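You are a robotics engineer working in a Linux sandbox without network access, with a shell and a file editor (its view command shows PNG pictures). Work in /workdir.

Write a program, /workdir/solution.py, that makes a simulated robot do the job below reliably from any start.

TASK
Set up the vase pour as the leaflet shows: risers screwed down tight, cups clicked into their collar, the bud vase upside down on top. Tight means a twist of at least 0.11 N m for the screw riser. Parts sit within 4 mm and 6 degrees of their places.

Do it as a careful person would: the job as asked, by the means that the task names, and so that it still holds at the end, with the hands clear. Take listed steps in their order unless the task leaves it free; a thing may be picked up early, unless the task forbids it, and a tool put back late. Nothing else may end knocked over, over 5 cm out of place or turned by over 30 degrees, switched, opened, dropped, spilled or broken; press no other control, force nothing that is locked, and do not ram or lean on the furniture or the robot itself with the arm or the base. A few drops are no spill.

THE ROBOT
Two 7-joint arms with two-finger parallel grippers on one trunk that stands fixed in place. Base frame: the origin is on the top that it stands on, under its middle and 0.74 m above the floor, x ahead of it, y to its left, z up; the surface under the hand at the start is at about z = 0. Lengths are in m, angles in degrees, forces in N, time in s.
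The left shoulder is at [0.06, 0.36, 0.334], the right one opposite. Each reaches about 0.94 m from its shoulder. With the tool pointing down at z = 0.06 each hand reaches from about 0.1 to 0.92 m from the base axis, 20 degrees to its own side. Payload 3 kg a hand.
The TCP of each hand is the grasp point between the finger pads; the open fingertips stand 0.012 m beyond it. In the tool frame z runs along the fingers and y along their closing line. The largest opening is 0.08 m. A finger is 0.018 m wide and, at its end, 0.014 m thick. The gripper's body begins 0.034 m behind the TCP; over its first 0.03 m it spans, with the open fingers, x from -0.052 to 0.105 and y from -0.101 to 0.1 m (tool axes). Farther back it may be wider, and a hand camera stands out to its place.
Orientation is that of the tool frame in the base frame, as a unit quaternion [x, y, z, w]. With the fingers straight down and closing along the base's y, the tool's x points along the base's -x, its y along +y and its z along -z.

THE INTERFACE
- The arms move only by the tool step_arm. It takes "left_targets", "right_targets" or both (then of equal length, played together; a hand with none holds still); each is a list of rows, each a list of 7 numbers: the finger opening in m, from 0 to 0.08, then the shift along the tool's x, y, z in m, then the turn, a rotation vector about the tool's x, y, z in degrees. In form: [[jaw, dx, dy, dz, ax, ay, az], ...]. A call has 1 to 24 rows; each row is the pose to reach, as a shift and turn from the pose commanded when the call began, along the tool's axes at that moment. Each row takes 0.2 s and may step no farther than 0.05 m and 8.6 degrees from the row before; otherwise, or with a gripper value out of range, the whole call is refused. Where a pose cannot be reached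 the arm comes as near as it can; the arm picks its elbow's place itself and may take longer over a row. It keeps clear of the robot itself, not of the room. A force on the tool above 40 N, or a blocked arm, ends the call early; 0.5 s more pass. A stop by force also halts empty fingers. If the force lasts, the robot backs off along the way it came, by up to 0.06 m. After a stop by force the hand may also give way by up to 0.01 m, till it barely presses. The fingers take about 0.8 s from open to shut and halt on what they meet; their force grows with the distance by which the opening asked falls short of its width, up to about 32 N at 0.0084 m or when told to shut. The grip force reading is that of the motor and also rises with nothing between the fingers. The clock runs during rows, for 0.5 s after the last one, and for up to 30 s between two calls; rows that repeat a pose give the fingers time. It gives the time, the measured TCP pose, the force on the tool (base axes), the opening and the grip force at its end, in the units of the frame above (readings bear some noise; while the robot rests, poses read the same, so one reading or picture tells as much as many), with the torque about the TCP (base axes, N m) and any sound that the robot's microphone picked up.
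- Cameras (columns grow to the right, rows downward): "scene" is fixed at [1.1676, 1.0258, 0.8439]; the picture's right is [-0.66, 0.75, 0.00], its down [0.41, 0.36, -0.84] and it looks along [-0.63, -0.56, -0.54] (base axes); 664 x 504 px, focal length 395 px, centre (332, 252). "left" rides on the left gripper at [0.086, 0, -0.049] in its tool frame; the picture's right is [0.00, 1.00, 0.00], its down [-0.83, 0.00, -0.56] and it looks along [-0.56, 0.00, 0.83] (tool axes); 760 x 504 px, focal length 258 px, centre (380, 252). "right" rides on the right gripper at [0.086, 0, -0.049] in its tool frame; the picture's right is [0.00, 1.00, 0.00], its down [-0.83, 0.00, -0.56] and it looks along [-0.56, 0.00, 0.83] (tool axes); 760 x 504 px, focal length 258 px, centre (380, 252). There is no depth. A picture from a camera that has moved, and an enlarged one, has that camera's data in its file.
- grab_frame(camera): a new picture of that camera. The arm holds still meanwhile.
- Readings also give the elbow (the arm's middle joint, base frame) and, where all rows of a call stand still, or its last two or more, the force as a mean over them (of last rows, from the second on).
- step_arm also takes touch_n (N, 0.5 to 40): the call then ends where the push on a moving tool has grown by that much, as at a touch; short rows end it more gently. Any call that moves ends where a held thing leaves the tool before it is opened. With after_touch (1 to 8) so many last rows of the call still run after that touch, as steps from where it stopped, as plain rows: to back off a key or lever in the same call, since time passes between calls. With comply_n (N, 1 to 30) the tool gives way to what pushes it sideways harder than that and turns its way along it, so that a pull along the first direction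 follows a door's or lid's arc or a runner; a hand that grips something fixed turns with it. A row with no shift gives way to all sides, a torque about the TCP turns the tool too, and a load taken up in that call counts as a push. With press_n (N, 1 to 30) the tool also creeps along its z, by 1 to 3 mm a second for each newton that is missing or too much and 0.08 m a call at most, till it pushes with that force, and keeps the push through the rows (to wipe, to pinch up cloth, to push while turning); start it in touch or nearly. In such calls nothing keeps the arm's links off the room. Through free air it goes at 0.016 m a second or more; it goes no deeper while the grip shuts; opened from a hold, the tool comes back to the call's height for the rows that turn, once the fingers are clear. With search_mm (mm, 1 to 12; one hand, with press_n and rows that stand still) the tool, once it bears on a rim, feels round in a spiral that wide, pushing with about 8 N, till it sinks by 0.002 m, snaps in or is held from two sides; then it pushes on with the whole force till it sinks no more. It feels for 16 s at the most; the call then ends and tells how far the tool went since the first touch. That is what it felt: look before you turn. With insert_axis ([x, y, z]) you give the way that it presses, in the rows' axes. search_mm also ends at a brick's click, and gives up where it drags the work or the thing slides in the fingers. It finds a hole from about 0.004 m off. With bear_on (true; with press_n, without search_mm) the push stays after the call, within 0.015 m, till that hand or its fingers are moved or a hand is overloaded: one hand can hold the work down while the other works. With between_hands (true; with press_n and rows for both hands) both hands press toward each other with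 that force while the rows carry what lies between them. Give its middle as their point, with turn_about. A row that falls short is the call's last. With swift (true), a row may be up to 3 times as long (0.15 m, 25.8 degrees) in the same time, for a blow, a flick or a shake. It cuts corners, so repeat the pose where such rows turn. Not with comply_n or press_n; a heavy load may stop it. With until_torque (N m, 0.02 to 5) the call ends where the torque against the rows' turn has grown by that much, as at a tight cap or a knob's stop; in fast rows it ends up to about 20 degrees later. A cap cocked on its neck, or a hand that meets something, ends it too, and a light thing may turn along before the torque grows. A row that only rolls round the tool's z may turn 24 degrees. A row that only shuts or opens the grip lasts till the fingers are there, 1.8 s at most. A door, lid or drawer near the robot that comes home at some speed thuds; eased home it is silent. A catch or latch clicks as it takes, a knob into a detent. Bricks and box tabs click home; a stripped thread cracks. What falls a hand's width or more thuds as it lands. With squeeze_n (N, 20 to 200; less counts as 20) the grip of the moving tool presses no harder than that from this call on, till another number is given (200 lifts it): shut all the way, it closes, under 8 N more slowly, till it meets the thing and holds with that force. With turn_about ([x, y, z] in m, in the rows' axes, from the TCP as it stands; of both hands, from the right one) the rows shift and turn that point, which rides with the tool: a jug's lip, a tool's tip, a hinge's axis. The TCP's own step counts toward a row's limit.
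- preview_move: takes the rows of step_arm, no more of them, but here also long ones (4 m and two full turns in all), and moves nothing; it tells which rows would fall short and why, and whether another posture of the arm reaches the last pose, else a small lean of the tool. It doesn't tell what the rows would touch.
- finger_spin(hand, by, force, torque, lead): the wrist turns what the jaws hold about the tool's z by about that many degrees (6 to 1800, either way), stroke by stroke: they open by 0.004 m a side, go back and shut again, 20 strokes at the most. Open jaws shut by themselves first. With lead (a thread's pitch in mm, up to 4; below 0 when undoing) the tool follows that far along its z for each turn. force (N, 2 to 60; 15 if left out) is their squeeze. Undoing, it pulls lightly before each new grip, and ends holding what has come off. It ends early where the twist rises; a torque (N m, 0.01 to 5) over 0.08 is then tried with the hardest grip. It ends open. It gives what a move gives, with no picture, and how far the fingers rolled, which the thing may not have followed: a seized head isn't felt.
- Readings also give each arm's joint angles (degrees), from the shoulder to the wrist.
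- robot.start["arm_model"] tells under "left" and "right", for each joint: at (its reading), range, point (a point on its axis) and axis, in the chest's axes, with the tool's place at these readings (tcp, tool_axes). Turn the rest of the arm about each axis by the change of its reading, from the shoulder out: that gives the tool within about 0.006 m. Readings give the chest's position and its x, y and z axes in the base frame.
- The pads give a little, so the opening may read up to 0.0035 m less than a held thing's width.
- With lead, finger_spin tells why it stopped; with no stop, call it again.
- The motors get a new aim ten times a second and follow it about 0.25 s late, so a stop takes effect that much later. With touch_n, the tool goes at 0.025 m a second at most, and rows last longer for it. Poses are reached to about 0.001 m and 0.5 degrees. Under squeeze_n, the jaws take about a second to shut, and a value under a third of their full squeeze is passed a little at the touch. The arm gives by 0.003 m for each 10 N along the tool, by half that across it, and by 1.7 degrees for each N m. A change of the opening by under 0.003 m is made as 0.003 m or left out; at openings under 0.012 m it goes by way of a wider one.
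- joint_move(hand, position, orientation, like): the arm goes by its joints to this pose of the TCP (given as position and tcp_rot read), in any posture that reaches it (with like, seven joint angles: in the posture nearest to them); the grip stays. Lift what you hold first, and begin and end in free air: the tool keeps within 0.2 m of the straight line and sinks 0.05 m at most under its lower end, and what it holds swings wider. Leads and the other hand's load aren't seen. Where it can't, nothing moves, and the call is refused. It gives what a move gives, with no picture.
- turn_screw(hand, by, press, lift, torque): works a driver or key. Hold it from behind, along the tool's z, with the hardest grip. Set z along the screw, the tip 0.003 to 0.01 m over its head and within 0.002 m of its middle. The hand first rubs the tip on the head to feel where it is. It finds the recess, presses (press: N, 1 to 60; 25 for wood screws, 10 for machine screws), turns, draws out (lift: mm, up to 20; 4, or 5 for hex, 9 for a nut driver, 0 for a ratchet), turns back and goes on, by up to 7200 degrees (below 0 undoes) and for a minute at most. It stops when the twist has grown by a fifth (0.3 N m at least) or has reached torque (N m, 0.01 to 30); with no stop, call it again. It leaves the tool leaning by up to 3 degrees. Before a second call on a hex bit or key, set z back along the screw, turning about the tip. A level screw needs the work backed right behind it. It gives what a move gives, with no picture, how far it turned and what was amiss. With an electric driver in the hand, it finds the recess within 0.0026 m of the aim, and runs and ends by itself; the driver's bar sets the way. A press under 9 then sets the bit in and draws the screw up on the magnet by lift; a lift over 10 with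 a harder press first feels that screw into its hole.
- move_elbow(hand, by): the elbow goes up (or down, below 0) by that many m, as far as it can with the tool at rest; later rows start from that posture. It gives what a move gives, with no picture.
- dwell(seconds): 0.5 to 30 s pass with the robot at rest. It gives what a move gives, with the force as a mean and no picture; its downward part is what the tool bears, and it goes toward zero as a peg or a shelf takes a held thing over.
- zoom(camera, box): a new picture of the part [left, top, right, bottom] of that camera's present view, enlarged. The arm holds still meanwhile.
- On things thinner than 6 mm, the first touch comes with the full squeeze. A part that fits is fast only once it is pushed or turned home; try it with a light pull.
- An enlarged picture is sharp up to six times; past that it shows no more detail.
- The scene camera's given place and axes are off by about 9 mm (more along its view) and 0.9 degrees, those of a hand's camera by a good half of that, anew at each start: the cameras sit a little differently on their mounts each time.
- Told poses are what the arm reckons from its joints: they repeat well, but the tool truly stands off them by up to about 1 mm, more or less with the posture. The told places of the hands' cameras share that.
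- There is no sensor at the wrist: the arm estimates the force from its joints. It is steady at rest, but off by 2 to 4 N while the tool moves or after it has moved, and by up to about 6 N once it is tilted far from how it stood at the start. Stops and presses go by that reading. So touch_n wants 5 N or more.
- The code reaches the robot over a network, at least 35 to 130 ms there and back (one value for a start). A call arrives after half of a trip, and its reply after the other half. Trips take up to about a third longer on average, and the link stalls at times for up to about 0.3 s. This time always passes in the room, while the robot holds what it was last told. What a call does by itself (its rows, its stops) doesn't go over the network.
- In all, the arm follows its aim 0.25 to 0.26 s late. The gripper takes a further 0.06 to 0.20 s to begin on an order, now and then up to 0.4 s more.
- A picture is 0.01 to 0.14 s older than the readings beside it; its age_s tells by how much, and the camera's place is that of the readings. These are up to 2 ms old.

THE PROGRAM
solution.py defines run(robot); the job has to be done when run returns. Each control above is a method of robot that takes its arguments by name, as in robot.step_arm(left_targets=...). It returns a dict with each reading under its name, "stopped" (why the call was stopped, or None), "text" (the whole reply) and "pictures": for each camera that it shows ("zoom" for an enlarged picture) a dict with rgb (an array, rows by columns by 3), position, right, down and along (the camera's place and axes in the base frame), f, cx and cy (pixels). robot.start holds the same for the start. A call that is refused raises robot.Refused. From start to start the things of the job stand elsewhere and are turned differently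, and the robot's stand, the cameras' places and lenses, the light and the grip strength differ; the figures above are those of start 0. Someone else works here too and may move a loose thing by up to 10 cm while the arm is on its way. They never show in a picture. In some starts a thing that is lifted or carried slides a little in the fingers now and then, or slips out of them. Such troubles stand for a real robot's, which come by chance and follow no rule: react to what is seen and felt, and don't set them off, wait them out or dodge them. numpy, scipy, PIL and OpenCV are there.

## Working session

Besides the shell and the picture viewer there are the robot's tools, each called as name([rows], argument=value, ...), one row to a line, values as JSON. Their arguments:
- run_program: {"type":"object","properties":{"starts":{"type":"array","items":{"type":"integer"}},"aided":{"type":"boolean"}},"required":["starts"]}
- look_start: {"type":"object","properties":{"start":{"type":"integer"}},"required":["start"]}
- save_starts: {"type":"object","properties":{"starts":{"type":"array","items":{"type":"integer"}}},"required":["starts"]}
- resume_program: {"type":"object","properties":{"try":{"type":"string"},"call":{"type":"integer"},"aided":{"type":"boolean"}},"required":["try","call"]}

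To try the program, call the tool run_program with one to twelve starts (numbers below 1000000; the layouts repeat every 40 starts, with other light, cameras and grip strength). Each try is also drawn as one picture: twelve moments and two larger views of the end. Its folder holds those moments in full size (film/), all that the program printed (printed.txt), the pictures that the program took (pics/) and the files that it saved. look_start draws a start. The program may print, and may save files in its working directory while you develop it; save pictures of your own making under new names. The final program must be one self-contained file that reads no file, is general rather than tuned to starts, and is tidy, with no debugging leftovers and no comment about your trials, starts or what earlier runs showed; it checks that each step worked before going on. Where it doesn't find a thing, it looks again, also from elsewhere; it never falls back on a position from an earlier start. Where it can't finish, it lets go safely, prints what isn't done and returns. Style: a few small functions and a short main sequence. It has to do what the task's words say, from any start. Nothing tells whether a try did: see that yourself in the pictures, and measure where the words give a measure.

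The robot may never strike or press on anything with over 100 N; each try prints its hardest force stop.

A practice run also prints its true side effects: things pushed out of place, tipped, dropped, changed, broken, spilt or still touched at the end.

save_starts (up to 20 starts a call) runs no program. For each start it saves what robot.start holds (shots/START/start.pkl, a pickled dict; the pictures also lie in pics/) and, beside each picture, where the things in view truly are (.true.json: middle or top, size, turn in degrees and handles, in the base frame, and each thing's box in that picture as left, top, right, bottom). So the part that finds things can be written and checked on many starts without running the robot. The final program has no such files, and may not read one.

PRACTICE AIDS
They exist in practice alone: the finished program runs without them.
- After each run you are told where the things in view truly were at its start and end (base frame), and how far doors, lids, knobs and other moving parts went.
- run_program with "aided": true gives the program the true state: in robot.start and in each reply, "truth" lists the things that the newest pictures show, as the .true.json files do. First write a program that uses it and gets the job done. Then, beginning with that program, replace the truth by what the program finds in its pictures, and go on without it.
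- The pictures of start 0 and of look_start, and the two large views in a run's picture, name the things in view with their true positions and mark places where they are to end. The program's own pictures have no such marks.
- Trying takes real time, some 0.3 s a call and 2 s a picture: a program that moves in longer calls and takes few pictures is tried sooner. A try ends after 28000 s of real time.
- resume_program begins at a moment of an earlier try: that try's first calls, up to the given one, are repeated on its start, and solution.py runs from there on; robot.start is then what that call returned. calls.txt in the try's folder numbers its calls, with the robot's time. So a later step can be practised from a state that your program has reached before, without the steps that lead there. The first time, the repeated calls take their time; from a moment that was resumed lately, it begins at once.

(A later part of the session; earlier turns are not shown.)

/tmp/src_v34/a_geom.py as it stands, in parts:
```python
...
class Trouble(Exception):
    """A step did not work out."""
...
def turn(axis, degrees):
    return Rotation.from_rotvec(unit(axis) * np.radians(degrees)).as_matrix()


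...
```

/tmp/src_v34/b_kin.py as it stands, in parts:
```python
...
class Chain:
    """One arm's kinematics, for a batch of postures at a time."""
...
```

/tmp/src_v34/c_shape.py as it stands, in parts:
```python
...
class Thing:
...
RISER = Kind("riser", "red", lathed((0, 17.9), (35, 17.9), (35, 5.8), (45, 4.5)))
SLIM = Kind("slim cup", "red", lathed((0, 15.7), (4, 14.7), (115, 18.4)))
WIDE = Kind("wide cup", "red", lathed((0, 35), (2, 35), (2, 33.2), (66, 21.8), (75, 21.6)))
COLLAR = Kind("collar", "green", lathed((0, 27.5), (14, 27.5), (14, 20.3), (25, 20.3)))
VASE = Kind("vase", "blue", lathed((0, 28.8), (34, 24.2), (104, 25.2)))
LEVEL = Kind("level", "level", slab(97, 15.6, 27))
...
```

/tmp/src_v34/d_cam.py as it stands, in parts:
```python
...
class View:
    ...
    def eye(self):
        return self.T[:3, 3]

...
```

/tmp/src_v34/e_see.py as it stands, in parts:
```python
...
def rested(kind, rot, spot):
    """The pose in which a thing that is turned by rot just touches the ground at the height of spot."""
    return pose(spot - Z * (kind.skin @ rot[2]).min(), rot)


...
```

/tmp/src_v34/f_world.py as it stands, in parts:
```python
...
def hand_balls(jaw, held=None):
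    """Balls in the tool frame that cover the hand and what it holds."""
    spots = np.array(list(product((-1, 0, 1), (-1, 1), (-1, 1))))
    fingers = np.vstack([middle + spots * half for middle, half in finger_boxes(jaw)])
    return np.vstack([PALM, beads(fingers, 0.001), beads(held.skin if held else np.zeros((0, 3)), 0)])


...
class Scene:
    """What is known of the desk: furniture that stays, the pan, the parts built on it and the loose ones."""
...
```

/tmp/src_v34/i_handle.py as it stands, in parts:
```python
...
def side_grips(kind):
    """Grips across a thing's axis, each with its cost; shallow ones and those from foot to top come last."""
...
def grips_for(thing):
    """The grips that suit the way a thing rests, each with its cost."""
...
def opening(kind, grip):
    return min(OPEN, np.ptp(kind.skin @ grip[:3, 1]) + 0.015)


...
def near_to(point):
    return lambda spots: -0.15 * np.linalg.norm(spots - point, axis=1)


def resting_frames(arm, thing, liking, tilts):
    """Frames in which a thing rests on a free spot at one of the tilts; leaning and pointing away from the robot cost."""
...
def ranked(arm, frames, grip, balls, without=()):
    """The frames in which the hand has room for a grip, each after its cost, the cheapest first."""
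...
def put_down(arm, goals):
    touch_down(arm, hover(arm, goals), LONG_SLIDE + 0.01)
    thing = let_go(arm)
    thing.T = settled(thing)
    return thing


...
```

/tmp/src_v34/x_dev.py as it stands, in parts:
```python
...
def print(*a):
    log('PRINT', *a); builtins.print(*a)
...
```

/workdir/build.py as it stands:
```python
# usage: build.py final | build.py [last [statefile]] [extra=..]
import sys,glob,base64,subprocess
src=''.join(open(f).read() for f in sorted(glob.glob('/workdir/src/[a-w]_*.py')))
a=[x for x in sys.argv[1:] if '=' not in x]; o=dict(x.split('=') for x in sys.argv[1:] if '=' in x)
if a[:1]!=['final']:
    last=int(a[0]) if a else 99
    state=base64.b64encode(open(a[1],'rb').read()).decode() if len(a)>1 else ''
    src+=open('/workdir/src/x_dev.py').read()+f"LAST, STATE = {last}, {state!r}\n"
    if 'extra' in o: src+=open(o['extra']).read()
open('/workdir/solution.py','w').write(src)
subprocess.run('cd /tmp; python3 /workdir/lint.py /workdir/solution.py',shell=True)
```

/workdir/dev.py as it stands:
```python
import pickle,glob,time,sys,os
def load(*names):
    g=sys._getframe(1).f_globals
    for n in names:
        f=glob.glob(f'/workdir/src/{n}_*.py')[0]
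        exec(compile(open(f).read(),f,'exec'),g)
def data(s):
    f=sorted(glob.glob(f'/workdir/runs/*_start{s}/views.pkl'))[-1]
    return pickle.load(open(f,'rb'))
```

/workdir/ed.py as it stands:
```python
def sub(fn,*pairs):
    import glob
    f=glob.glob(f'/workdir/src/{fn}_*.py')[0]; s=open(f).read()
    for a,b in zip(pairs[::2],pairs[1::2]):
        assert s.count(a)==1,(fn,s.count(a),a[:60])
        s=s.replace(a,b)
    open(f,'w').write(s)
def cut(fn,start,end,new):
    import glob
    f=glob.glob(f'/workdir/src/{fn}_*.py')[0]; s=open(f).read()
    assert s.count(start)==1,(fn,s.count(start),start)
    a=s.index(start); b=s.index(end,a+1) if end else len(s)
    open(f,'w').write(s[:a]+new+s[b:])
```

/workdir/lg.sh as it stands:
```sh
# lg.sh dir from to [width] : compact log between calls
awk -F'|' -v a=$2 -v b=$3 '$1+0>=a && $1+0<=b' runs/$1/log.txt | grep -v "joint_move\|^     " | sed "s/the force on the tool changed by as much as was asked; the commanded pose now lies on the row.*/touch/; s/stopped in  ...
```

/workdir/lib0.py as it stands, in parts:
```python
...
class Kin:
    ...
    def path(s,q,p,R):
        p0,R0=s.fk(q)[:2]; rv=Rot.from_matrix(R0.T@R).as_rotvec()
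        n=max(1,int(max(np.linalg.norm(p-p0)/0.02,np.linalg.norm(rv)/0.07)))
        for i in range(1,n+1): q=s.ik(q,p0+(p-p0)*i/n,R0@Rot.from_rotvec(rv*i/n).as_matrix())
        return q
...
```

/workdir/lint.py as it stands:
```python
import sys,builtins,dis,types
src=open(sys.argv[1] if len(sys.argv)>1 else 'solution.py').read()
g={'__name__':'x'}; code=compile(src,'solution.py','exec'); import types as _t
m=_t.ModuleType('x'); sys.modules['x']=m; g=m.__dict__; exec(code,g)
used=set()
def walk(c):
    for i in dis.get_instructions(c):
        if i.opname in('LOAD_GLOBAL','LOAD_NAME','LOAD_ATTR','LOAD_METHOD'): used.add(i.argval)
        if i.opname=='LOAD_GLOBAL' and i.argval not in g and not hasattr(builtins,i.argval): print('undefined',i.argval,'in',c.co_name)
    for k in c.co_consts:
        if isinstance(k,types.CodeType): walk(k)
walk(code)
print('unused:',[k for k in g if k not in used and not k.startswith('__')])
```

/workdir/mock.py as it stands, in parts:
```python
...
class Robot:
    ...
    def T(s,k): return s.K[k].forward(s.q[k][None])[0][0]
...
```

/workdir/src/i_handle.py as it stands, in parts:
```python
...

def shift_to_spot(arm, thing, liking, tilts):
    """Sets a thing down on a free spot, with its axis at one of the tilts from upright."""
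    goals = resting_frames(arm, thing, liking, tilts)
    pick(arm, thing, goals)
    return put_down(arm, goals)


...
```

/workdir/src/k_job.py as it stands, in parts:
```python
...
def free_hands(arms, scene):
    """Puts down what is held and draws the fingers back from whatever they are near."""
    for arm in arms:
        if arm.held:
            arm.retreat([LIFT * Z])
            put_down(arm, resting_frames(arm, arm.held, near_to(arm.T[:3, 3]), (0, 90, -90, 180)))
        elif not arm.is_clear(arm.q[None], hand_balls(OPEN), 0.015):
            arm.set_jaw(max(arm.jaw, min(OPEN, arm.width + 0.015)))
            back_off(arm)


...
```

View /workdir/m.png

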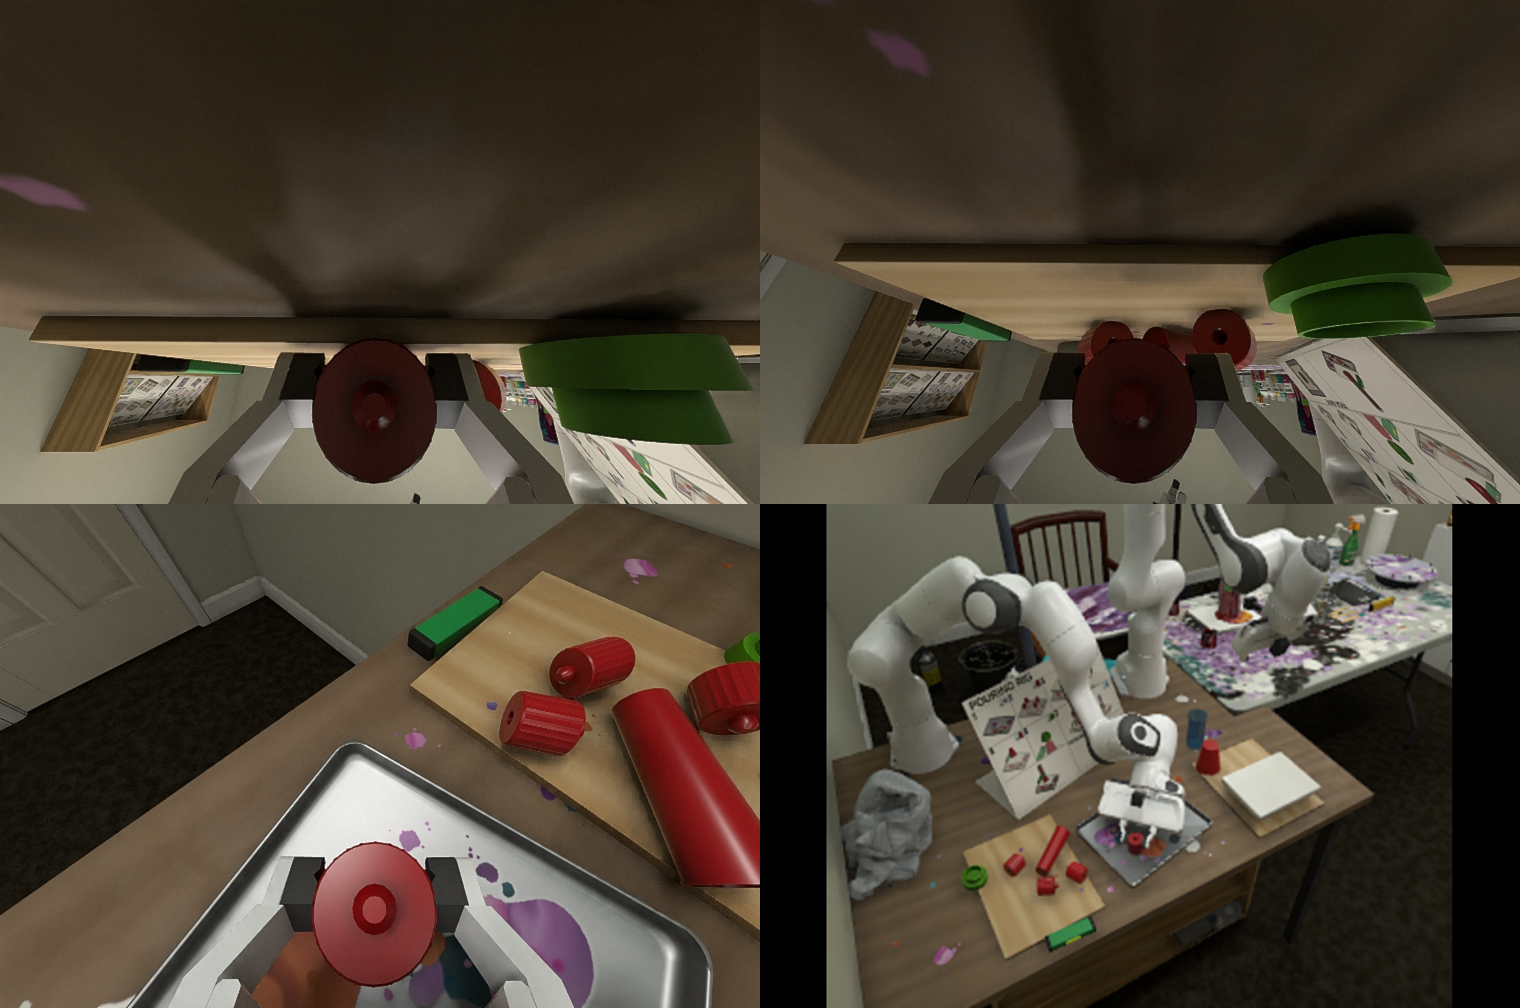

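```bash
cd /workdir; cat > /tmp/e.py <<'E'
import sys; sys.path.insert(0,'/workdir')
from ed import *
sub('i','def shift_to_spot(','''def set_aside(arm):
    """Puts what is held down nearby: squarely if the grip allows it, or else on an edge from which it sinks to lying."""
    for lean in (0, 8, 16, 24, 36):
        tilts = {0, 180, 90 + lean, 90 - lean, lean - 90, -lean - 90}
        with suppress(Blocked):
            return put_down(arm, resting_frames(arm, arm.held, near_to(arm.T[:3, 3]), tilts))
    raise Trouble(f"no way to put the {arm.held.kind.name} down")


def shift_to_spot(''')
sub('k','put_down(arm, resting_frames(arm, arm.held, near_to(arm.T[:3, 3]), (0, 90, -90, 180)))','set_aside(arm)')
E
python3 /tmp/e.py; cat > t60.py <<'E'
from mock import *
from collections import Counter
sc=Scene(); balls0=None
class A: pass
arm=A(); arm.scene=sc; arm.chain=Chain(data(0)[2],'right')
for kind in (RISER,SLIM,WIDE,COLLAR,VASE,LEVEL):
    C=Counter()
    for grip,cost in grips_for(Thing(kind,np.eye(4)))+side_grips(kind)[1::2]:
        if kind is LEVEL and abs(grip[0,3])>0.02: continue
        balls=hand_balls(opening(kind,grip)); ok=None
        for lean in (0,8,16,24,36):
            tilts={0,180,90+lean,90-lean,lean-90,-lean-90}
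            fr=[(rested(kind,turn(Y,t),np.array([0.5,-0.3,0])),0) for t in tilts]
            if ranked(arm,fr,grip,balls): ok=lean; break
        C[ok]+=1
        if ok is None and C[None]<6: print('   ',kind.name,grip[:3,3].round(3),grip[:3,2].round(2),grip[:3,1].round(2))
    print(kind.name,dict(C))
E
python3 t60.py 2>&1 | tail -40; python3 build.py 2
```

```text
riser {0: 186, 8: 27}
    slim cup [0.001 0.    0.046] [0.26 0.   0.97] [0. 1. 0.]
    slim cup [0.    0.    0.046] [0.13 0.   0.99] [0. 1. 0.]
slim cup {0: 499, 36: 3, None: 2, 24: 4, 16: 3, 8: 6}
wide cup {0: 211}
    collar [-0.     0.    -0.006] [-0.13  0.   -0.99] [0. 1. 0.]
collar {0: 82, 24: 5, 8: 8, 16: 5, 36: 8, None: 1}
vase {0: 415}
    level [-0.     0.012 -0.   ] [ 0. -1.  0.] [0. 0. 1.]
    level [-0.003  0.012 -0.   ] [ 0.26 -0.97  0.  ] [0. 0. 1.]
    level [-0.006  0.01  -0.   ] [ 0.5  -0.87  0.  ] [0. 0. 1.]
    level [ 0.    -0.012  0.   ] [ 0.  1. -0.] [0. 0. 1.]
    level [ 0.003 -0.012  0.   ] [-0.26  0.97 -0.  ] [0. 0. 1.]
level {0: 266, 16: 12, 24: 7, 8: 13, 36: 1, None: 20}
unused: []
```

run_program(starts=[35], aided=true)

```text
start 35: the program ran to its end; ended at 578 s after 158 calls; force stops 0; side effects: none; picture: runs/040_start35/film.png
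truly, at the start (base frame, m): drip pan middle [0.587, 0.054, 0.014], turned 103.0 degrees; white canvas middle [0.65, 0.394, 0.045], turned 91.0 degrees; pocket level middle [0.747, -0.21, 0.008], turned -93.0 degrees; wide cup middle [0.489, 0.316, 0.047], turned -95.0 degrees; bud vase middle [0.388, 0.34, 0.052], turned 100.0 degrees; screw riser middle [0.632, -0.148, 0.026], turned -60.0 degrees; screw riser middle [0.636, -0.213, 0.026], turned 155.0 degrees; screw riser middle [0.612, -0.341, 0.026], turned 1.0 degrees; screw riser middle [0.548, -0.256, 0.026], turned -151.0 degrees; cup collar middle [0.531, -0.346, 0.022], turned 150.0 degrees; slim cup middle [0.556, -0.171, 0.026], turned -137.0 degrees; parts board middle [0.585, -0.237, 0.005], turned 92.0 degrees; paint-stained t-shirt middle [0.34, -0.485, 0.054], its own corners (two of the hem, then the upper outer ends) [[0.319, -0.579, 0.002], [0.323, -0.542, 0.001], [0.418, -0.583, 0.021], [0.356, -0.58, 0.002]], the middle of its top edge [0.339, -0.436, 0.099], 12% lying open; parts board middle [0.6, 0.393, 0.025], turned 91.0 degrees; leaflet middle [0.254, -0.036, 0.133], turned 108.0 degrees
truly, at the end (base frame, m): drip pan middle [0.585, 0.053, 0.014], turned 101.0 degrees; white canvas middle [0.65, 0.394, 0.045], turned 91.0 degrees; pocket level middle [0.747, -0.21, 0.008], turned -93.0 degrees; wide cup middle [0.489, 0.316, 0.047], turned -95.0 degrees; bud vase middle [0.388, 0.34, 0.052], turned 100.0 degrees; screw riser middle [0.632, -0.148, 0.026], turned -60.0 degrees; screw riser middle [0.636, -0.213, 0.026], turned 155.0 degrees; screw riser middle [0.636, -0.002, 0.035], turned 48.0 degrees; screw riser middle [0.56, -0.017, 0.035], turned 10.0 degrees; cup collar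 middle [0.531, -0.346, 0.022], turned 150.0 degrees; slim cup middle [0.556, -0.171, 0.026], turned -137.0 degrees; parts board middle [0.585, -0.237, 0.005], turned 92.0 degrees; leaflet middle [0.254, -0.036, 0.133], turned 108.0 degrees; parts board middle [0.6, 0.393, 0.025], turned 91.0 degrees
Setback: the riser is no longer in the fingers
```

```bash
cd /workdir; bash lg.sh 040_start35 30 66 200; grep -h "search_mm" runs/03[0-2]*/log.txt | wc -l;  grep -h "plan .* riser" runs/03[0-2]*/log.txt | wc -l
```

```text
34|49 survey 
38|64 pan pan [587.5 55.2 10.0] tilt 0.0 yaw 102.7 | err [0.5 1.2 -0.0] tilt 0 yaw 103.0
42|69 refit riser [612.5 -341.6 25.8] tilt 90.0 yaw -88.4 | err [0.5 -0.6 -0.2] tilt 90 yaw 1.0 sup 0.86 moved [0.1 -0.1 -0.2]
42|69 plan right riser tool tilt 30 cam z -0.50 pitch 60 at [612.6 -345.1 24.9]
43|71 s  r [574.9 -228.1 154.4] w50.1 F[1.6, 0.9, -0.4]  
45|76 s {'touch_n': 10} r [613.7 -374.6 77.0] w50.1 F[-0.1, 0.1, 1.9]  
47|79 s {'touch_n': 8} r [613.0 -344.8 25.0] w50.1 F[-2.1, 1.5, 2.5]  
48|80 s {'squeeze_n': 200} r [613.0 -344.9 25.0] w35.3 F[-1.6, 1.6, 1.8]  
50|82 s  r [612.3 -345.0 54.3] w35.3 F[-0.2, 0.4, 3.2]  
51|82 hold riser d 0.0 [0.0 0.0 0.0] rot 0 TRUE slide [0.1 -0.7 0.3] off [0.1 0.2 1.2] tilt 90
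52|84 s  r [612.3 -344.5 110.1] w35.3 F[0.4, -1.1, 0.3]  
53|90 s  r [636.6 -59.4 109.8] w35.3 F[0.0, -2.4, -0.9]  
54|91 s  r [639.9 0.2 110.6] w35.3 F[-0.9, -2.3, -3.7]  
55|92 s  r [639.8 0.8 74.1] w35.3 F[-0.6, -3.7, -1.5]  
56|92 hold riser d 0.0 [0.0 0.0 0.0] rot 0 TRUE slide [-0.1 0.2 0.0] off [-0.0 0.4 1.2] tilt 1
57|94 s  r [639.3 0.3 73.2] w35.3 F[-1.3, -2.1, -2.3]  
58|98 s {'touch_n': 5} r [639.4 -0.4 46.4] w35.3 F[-0.7, -3.1, -0.6] ["STOP 16: touch
59|99 s {'touch_n': 5} r [639.4 -0.4 46.4] w35.3 F[-1.6, -3.5, -0.3] ["STOP 2: touch
59|99 lowered, above goal 0.4
60|100 s  r [639.4 -0.4 46.4] w50.4 F[-2.6, -3.1, -0.9]  
61|101 s  r [602.5 36.9 75.7] w50.4 F[0.1, -3.5, -0.1]  
62|102 s  r [602.4 36.9 75.8] w50.4 F[-0.2, -3.3, -0.2]  
63|104 s  r [602.7 36.5 160.6] w50.4 F[-1.5, -3.5, -2.2]  
66|110 s {'touch_n': 10} r [638.5 0.4 80.9] w50.4 F[0.1, 1.0, 0.6]  
24
77
```

```bash
cd /workdir; for f in runs/02[6-9]*/log.txt runs/03[0-2]*/log.txt; do awk -v f=$f '/=== STEP/{k=$4" "$5} /lowered/{low=$NF; if(s){print f, k, "first", first, "then", low, msg; s=0}} /search_mm/{s=1; first=low; msg=$0; sub(/.*F\[[^]]*\]/,"",msg)}' $f; done | sed 's/runs.//; s/.log.txt//; s/ cpu//' | cut -c1-260 | awk '{k=$2; c[k]++; if(k=="riser"||c[k]<5) print} END{for(k in c) print k,c[k]}'; ls -d runs/02[6-9]* runs/03[0-2]* | wc -l
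```

```text
027_start10 1 riser first 8.1 then 1.0  ['the right tool went since the first touch: [-0.0005, -0.0007, -0.0067]', 'stopped in row 3 (right hand): it sank and bears again, or is held from two sides; the commanded pose is now the measured one'] 
027_start10 3 riser first 7.8 then 0.5  ['the right tool went since the first touch: [-0.0009, -0.0017, -0.0074]', 'stopped in row 3 (right hand): it sank and bears again, or is held from two sides; the commanded pose is now the measured one'] 
027_start11 2 riser first 6.6 then -0.6  ['the right tool went since the first touch: [-0.001, -0.0009, -0.0072]', 'stopped in row 3 (right hand): it sank and bears again, or is held from two sides; the commanded pose is now the measured one'] 
027_start13 3 riser first 6.8 then 0.3  ['the right tool went since the first touch: [-0.0013, -0.0019, 0.0]', 'stopped in row 3 (right hand): it sank and bears again, or is held from two sides; the commanded pose is now the measured one'] 
027_start13 4 riser first 7.6 then -0.1  ['the right tool went since the first touch: [-0.0003, -0.0017, -0.0077]', 'stopped in row 3 (right hand): it sank and bears again, or is held from two sides; the commanded pose is now the measured one'] 
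027_start15 2 riser first 7.1 then -0.2  ['the right tool went since the first touch: [-0.0019, -0.0004, -0.0074]', 'stopped in row 3 (right hand): it sank and bears again, or is held from two sides; the commanded pose is now the measured one'] 
027_start15 4 riser first 7.8 then 0.6  ['the right tool went since the first touch: [-0.0006, -0.0004, -0.0073]', 'stopped in row 3 (right hand): it sank and bears again, or is held from two sides; the commanded pose is now the measured one'] 
027_start6 1 riser first 8.8 then 1.7  ['the right tool went since the first touch: [-0.0074, -0.0052, -0.0002]'] 
027_start6 2 riser first 8.5 then 0.8  ['the right tool went since the first touch: [-0.0013, -0.0002, -0.0072]', 'stopped in row 3 (right hand): it sank and bears again, or is held from two sides; the commanded pose is now the measured one'] 
027_start6 3 riser first 6.9 then -0.1  ['the right tool went since the first touch: [-0.0011, -0.0004, -0.0069]', 'stopped in row 3 (right hand): it sank and bears again, or is held from two sides; the commanded pose is now the measured one'] 
027_start6 4 riser first 7.6 then -0.0  ['the right tool went since the first touch: [-0.0003, -0.0002, -0.0069]', 'stopped in row 3 (right hand): it sank and bears again, or is held from two sides; the commanded pose is now the measured one'] 
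027_start8 1 riser first 5.3 then -1.3  ['the right tool went since the first touch: [-0.0012, -0.0018, 0.0]', 'stopped in row 3 (right hand): it sank and bears again, or is held from two sides; the commanded pose is now the measured one'] 
028_start1 1 riser first 6.2 then -1.5  ['the right tool went since the first touch: [-0.0014, -0.0005, -0.0075]', 'stopped in row 3 (right hand): it sank and bears again, or is held from two sides; the commanded pose is now the measured one'] 
028_start1 4 riser first 8.9 then 1.0  ['the right tool went since the first touch: [-0.0004, -0.0023, -0.0082]', 'stopped in row 3 (right hand): it sank and bears again, or is held from two sides; the commanded pose is now the measured one'] 
028_start1 9 slim first 8.2 then 0.6  ['the right tool went since the first touch: [0.0017, 0.0035, -0.0074]', 'stopped in row 3 (right hand): it sank and bears again, or is held from two sides; the commanded pose is now the measured one'] 
028_start10 2 riser first 7.8 then 0.8  ['the right tool went since the first touch: [-0.0004, -0.0006, -0.0067]', 'stopped in row 3 (right hand): it sank and bears again, or is held from two sides; the commanded pose is now the measured one'] 
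028_start18 3 riser first 7.2 then -0.2  ['the right tool went since the first touch: [-0.0007, -0.0008, -0.0075]', 'stopped in row 3 (right hand): it sank and bears again, or is held from two sides; the commanded pose is now the measured one'] 
032_start81 8 collar first 13.0 then 2.6  ['the right tool went since the first touch: [-0.0002, 0.0011, -0.001]'] 
032_start83 9 slim first 6.7 then 0.3  ['the right tool went since the first touch: [0.0012, -0.0025, -0.0062]', 'stopped in row 3 (right hand): it sank and bears again, or is held from two sides; the commanded pose is now the measured one'] 
1 22
2 16
3 13
4 20
8 1
9 2
45
```

```bash
cd /workdir && ls && wc -l src/*.py && cat build.py
```

```text
build.py
cache
cal9.pkl
dev.py
e1.py
e2.py
e3.py
ed.py
few.py
fixes.pkl
found0.pkl
found1.pkl
found10.pkl
found11.pkl
found2.pkl
found3.pkl
found4.pkl
found5.pkl
found6.pkl
found7.pkl
found8.pkl
found9.pkl
hv.py
lg.sh
lib0.py
lint.py
m.png
m2.png
mall.sh
mo.txt
mock.py
mont.py
o.txt
o1.txt
o2.txt
pads.pkl
pics
pv.py
r1.pkl
r2.pkl
r3.pkl
recon.py
runs
scenes.py
shots
solution.py
src
start0
t.py
t10.py
t11.py
t12.py
t13.py
t14.py
t15.py
t16.py
t17.py
t18.py
t19.py
t2.py
t20.py
t21.py
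t22.py
t23.py
t24.py
t25.py
t26.py
t27.py
t28.py
t29.py
t3.py
t30.py
t31.py
t32.py
t33.py
t34.py
t35.py
t36.py
t37.py
t38.py
t39.py
t4.py
t40.py
t41.py
t42.py
t43.py
t44.py
t45.py
t46.py
t47.py
t48.py
t49.py
t5.py
t50.py
t51.py
t52.py
t53.py
t54.py
t55.py
t56.py
t57.py
t58.py
t59.py
t6.py
t60.py
t7.py
t8.py
t9.py
tv.py
xc2.py
xc3.py
xcarry.py
xhand.py
xshove.py
   120 src/a_geom.py
    73 src/b_kin.py
    99 src/c_shape.py
   163 src/d_cam.py
   215 src/e_see.py
   149 src/f_world.py
   228 src/g_arm.py
   164 src/h_survey.py
   309 src/i_handle.py
   127 src/j_canvas.py
   227 src/k_job.py
    48 src/x_base.py
    16 src/x_cal.py
   103 src/x_dev.py
    23 src/x_e1.py
    15 src/x_e2.py
  2079 total
# usage: build.py final | build.py [last [statefile]] [extra=..]
import sys,glob,base64,subprocess
src=''.join(open(f).read() for f in sorted(glob.glob('/workdir/src/[a-w]_*.py')))
a=[x for x in sys.argv[1:] if '=' not in x]; o=dict(x.split('=') for x in sys.argv[1:] if '=' in x)
if a[:1]!=['final']:
    last=int(a[0]) if a else 99
    state=base64.b64encode(open(a[1],'rb').read()).decode() if len(a)>1 else ''
    src+=open('/workdir/src/x_dev.py').read()+f"LAST, STATE = {last}, {state!r}\n"
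    if 'extra' in o: src+=open(o['extra']).read()
open('/workdir/solution.py','w').write(src)
subprocess.run('cd /tmp; python3 /workdir/lint.py /workdir/solution.py',shell=True)
```

```bash
cd /workdir && cat src/k_job.py
```

```text
# ---------------------------------------------------------------- the steps of the leaflet

# What each part sits on, the height of its middle when it is set there, and how deep it then is in or over its seat.
SEATS = {RISER: (PAN, 0.0425, 0.008), CANVAS: (PAN, 0.056, 0), LEVEL: (CANVAS, 0.0785, 0), WIDE: (CANVAS, 0.1025, 0),
         COLLAR: (WIDE, 0.1435, 0.009), SLIM: (COLLAR, 0.202, 0.011), VASE: (COLLAR, 0.214, 0.0965)}
LEVEL_OFFSET, RISER_BODY, TIGHT_TOP = -0.08, 0.036, 0.0485
THREAD_PITCH, TIGHT = 1.25, 0.25
MOST_TURNS, MOST_SETBACKS = 45, 9


def place_of(scene, kind):
    """Where the next part of a kind belongs."""
    pan, (base, height, _) = scene.pan, SEATS[kind]
    if base is PAN:
        spot = apply(pan.T, STUDS[scene.count(RISER)]) if kind is RISER else pan.middle
    elif base is CANVAS:
        spot = (pan.middle + scene.part(CANVAS).middle) / 2 + pan.T[:3, 0] * LEVEL_OFFSET * (kind is LEVEL)
    else:
        spot = scene.part(base).middle
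    return pose(spot * (X + Y) + Z * height, pan.T[:3, :3] @ turn(Z, 90 * (kind is LEVEL)))


def in_place(scene, thing, gap, degrees, rise=0.005):
    place = place_of(scene, thing.kind)
    twist = 0 if thing.kind.round else abs(wrap(angle(thing.T[:3, 0], place[:3, 0]), 180))
    return (flat_gap(thing.middle, place[:3, 3]) < gap and abs(thing.middle[2] - place[2, 3]) < rise
            and max(angle(thing.axis, Z), twist) < degrees)


def choose(scene, kind):
    """The loose part of a kind that is nearest to done or else has most room; if none shows, its place is looked at."""
    def merit(thing):
        others = [other for other in [*scene.loose, *scene.fixed] if other is not thing]
        room = min(other.distance(thing.skin).min() for other in others)
        return in_place(scene, thing, 0.006, 15, 0.015) + (scene.pan.distance(thing.middle) < 0.03) / 2 + room + scene.whims(1)[0] / 10

    if not any(thing.kind is kind for thing in scene.loose):
        scene.loose.append(Thing(kind, place_of(scene, kind)))
    return max((thing for thing in scene.loose if thing.kind is kind), key=merit)


def keep_free(scene, room, thing):
    """No other loose thing may reach into the room."""
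    for other in scene.loose:
        if other is not thing and min(room.distance(other.skin).min(), other.distance(room.skin).min()) < 0.003:
            raise Blocked(f"the {other.kind.name} is in the way", other.middle)


def seat(arm, tool, depth):
    """Lowers the held part to its place, feeling round for the seat if it bears on a rim, and lets go there."""
    name, slack, above = arm.held.kind.name, min(0.6 * depth, 0.008) or 0.01, arm.T
    short = touch_down(arm, tool)
    if depth and short > slack:
        arm.call("step_arm", **arm.rows([arm.T] * 3), press_n=8, search_mm=4, insert_axis=(-arm.T[2, :3]).tolist())
        short = touch_down(arm, shifted(arm.T, Z * (tool - arm.T)[2, 3]))
    if not -0.006 < short < slack:
        arm.slide(raised(arm.T, above[2, 3]), step=0.01)
        raise Trouble(f"the {name} did not find its seat")
    return let_go(arm)


def bring(arms, scene, kind):
    """Takes a part to its place, turning it over on the way if need be; gives the arm and the part."""
    thing, (base, _, depth) = choose(scene, kind), SEATS[kind]
    for _ in range(4):
        arm = arm_for(arms, thing.middle)
        measure(arm, scene.pan if base is CANVAS else scene.part(base))
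        if in_place(scene, locate(arm, thing), 0.004 if depth else 0.015, 8, 0.015 if kind is RISER else 0.005):
            return arm, thing
        place = place_of(scene, kind)
        keep_free(scene, Thing(kind, place), thing)
        try:
            pick(arm, thing, like_frames(kind, place), depth)
        except Blocked:
            if thing.axis[2] > 0.9:
                raise
            thing = turn_over(arm, thing)
        else:
            return arm, seat(arm, hover(arm, like_frames(kind, place), depth, scene.part(base)), depth)
    raise Trouble(f"the {kind.name} does not stay upright")


def feel_top(arm, thing, top):
    """Sets the fingertips on the face of a thing that is top above its foot; gives that face's height."""
    tool = come_over(arm, thing, top + FINGERTIP, 0.023)
    arm.move(shifted(tool, Z * 0.012))
    if not arm.sink(shifted(tool, -Z * 0.016)):
        raise Trouble(f"the fingertips did not meet the {thing.kind.name}")
    return arm.T[2, 3] - FINGERTIP


def screw_down(arm, riser):
    """Turns a riser that sits on its stud till the twist rises, and feels that it is down on the nut."""
    keep_free(arm.scene, post(riser.middle * (X + Y) + Z * 0.068, 0.125, 0.2), riser)
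    arm.move(come_over(arm, riser, END_GRIP[RISER] + 0.003, 0.052), touch_n=8)
    tight = any("twist" in (arm.call("finger_spin", hand=arm.side, by=1200, torque=TIGHT, lead=THREAD_PITCH)["stopped"] or "")
                for _ in range(4))
    arm.jaw = arm.width
    back_off(arm)
    riser.T = pose(riser.middle * (X + Y) + Z * (TIGHT_TOP - RISER_BODY + RISER.height / 2))
    top = feel_top(arm, riser, RISER_BODY)
    back_off(arm)
    if not tight or abs(top - TIGHT_TOP) > 0.0025:
        raise Trouble("the riser is not tight on its nut")


def press_home(arm, thing):
    """Pushes on the top of a part that sits in its seat, harder and harder, till it snaps in."""
    seated = SEATS[thing.kind][1] + thing.kind.height / 2
    top, snapped = feel_top(arm, thing, thing.kind.height), False
    rest = arm.T
    for _ in range(8 if top < seated + 0.004 else 0):
        reply = arm.call("step_arm", **arm.rows([shifted(arm.T, -Z * 0.003)] * 3))
        snapped = "snap" in reply["text"]
        if snapped or reply["stopped"]:
            break
    arm.slide(shifted(arm.T, Z * 0.03), step=0.005)
    arm.move(shifted(rest, Z * BACK_OFF))
    if not snapped and top > seated:
        raise Trouble(f"the {thing.kind.name} did not click")


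def centre(arm, thing, clicked=()):
    """Shifts a standing part, with the parts that are clicked to it, till it is seen upright in its place on the canvas."""
    for tries in np.arange(4) + arm.scene.setbacks // 2 + (thing.kind in (SLIM, VASE)):
        measure(arm, thing)
        target = place_of(arm.scene, WIDE if thing.kind.round else LEVEL)
        twist = 0 if thing.kind.round else wrap(bearing(target[:3, 0]) - bearing(thing.T[:3, 0]), 180)
        if thing.axis[2] < 0.99:
            break
        if flat_gap(thing.middle, target[:3, 3]) < min(0.0014 + 0.0004 * tries, 0.003) and abs(twist) < 3:
            return thing
        jaw = opening(thing.kind, np.eye(4))
        tool = come_over(arm, thing, END_GRIP[thing.kind] + 0.003, jaw)
        goal = pose(target[:3, 3] * (X + Y) + Z * tool[2, 3], turn(Z, twist) @ tool[:3, :3])
        arm.move(tool, touch_n=8)
        close_on(arm, Thing(thing.kind, inverse(tool) @ thing.T))
        for stop in (arm.T, goal):
            arm.move(shifted(stop, Z * 0.003), step=0.003)
        touch_down(arm, goal)
        arm.set_jaw(jaw)
        for part in (thing, *clicked):
            part.T = goal @ inverse(tool) @ part.T
        back_off(arm)
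    raise Trouble(f"the {thing.kind.name} does not stand in its place")


def fit_riser(arms, scene, kind):
    arm, riser = bring(arms, scene, kind)
    screw_down(arm, riser)
    return riser


def fit_canvas(arms, scene, kind):
    canvas = choose(scene, kind)
    for _ in range(4):
        measure(arm_for(arms, scene.pan.middle), scene.pan)
        measure(arm_for(arms, canvas.middle), canvas)
        if in_place(scene, canvas, 0.0035, 2.5, 0.004):
            return canvas
        keep_free(scene, Thing(kind, place_of(scene, kind)), canvas)
        lay_canvas(arms, canvas, place_of(scene, kind))
    raise Trouble("the canvas does not lie flat on the risers")


def stand(arms, scene, kind):
    return centre(*bring(arms, scene, kind))


def click_on(arms, scene, kind):
    arm, thing = bring(arms, scene, kind)
    press_home(arm, thing)
    thing.T = place_of(scene, kind)
    return centre(arm, thing, [part for part in scene.built if part.kind in (WIDE, COLLAR)])


STEPS = {RISER: fit_riser, CANVAS: fit_canvas, LEVEL: stand, WIDE: stand, COLLAR: click_on, SLIM: click_on, VASE: stand}


def left_to_do(scene):
    return [kind for kind in STEPS for _ in range(PARTS[kind] - scene.count(kind))]


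def free_hands(arms, scene):
    """Puts down what is held and draws the fingers back from whatever they are near."""
    for arm in arms:
        if arm.held:
            arm.retreat([LIFT * Z])
            set_aside(arm)
        elif not arm.is_clear(arm.q[None], hand_balls(OPEN), 0.015):
            arm.set_jaw(max(arm.jaw, min(OPEN, arm.width + 0.015)))
            back_off(arm)


def do_next(arms, scene, trouble):
    """Sorts out the last trouble, if any, and builds in the next part."""
    if isinstance(trouble, Blocked) and not any(arm.held for arm in arms):
        make_room(arms, scene, trouble.room)
    elif trouble or not scene.pan:
        free_hands(arms, scene)
        survey(arms, scene)
    kind = left_to_do(scene)[0]
    part = STEPS[kind](arms, scene, kind)
    scene.loose.remove(part)
    scene.built.append(part)


def run(robot):
    scene, trouble = Scene(), None
    arms = [Arm(robot, side, scene) for side in ("right", "left")]
    arms[0].other, arms[1].other = arms[::-1]
    for _ in range(MOST_TURNS):
        if left_to_do(scene) and scene.setbacks < MOST_SETBACKS:
            try:
                do_next(arms, scene, trouble)
                trouble, scene.setbacks = None, 0
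            except Exception as latest:  # Whatever it was, the next turn frees the hands and looks again.
                trouble, scene.setbacks = latest, scene.setbacks + 1
                print("Setback:", trouble)
    with suppress(Trouble):
        free_hands(arms, scene)
        for arm in arms:
            arm.park()
    if left_to_do(scene):
        print("Not done:", ", ".join(kind.name for kind in left_to_do(scene)))
```

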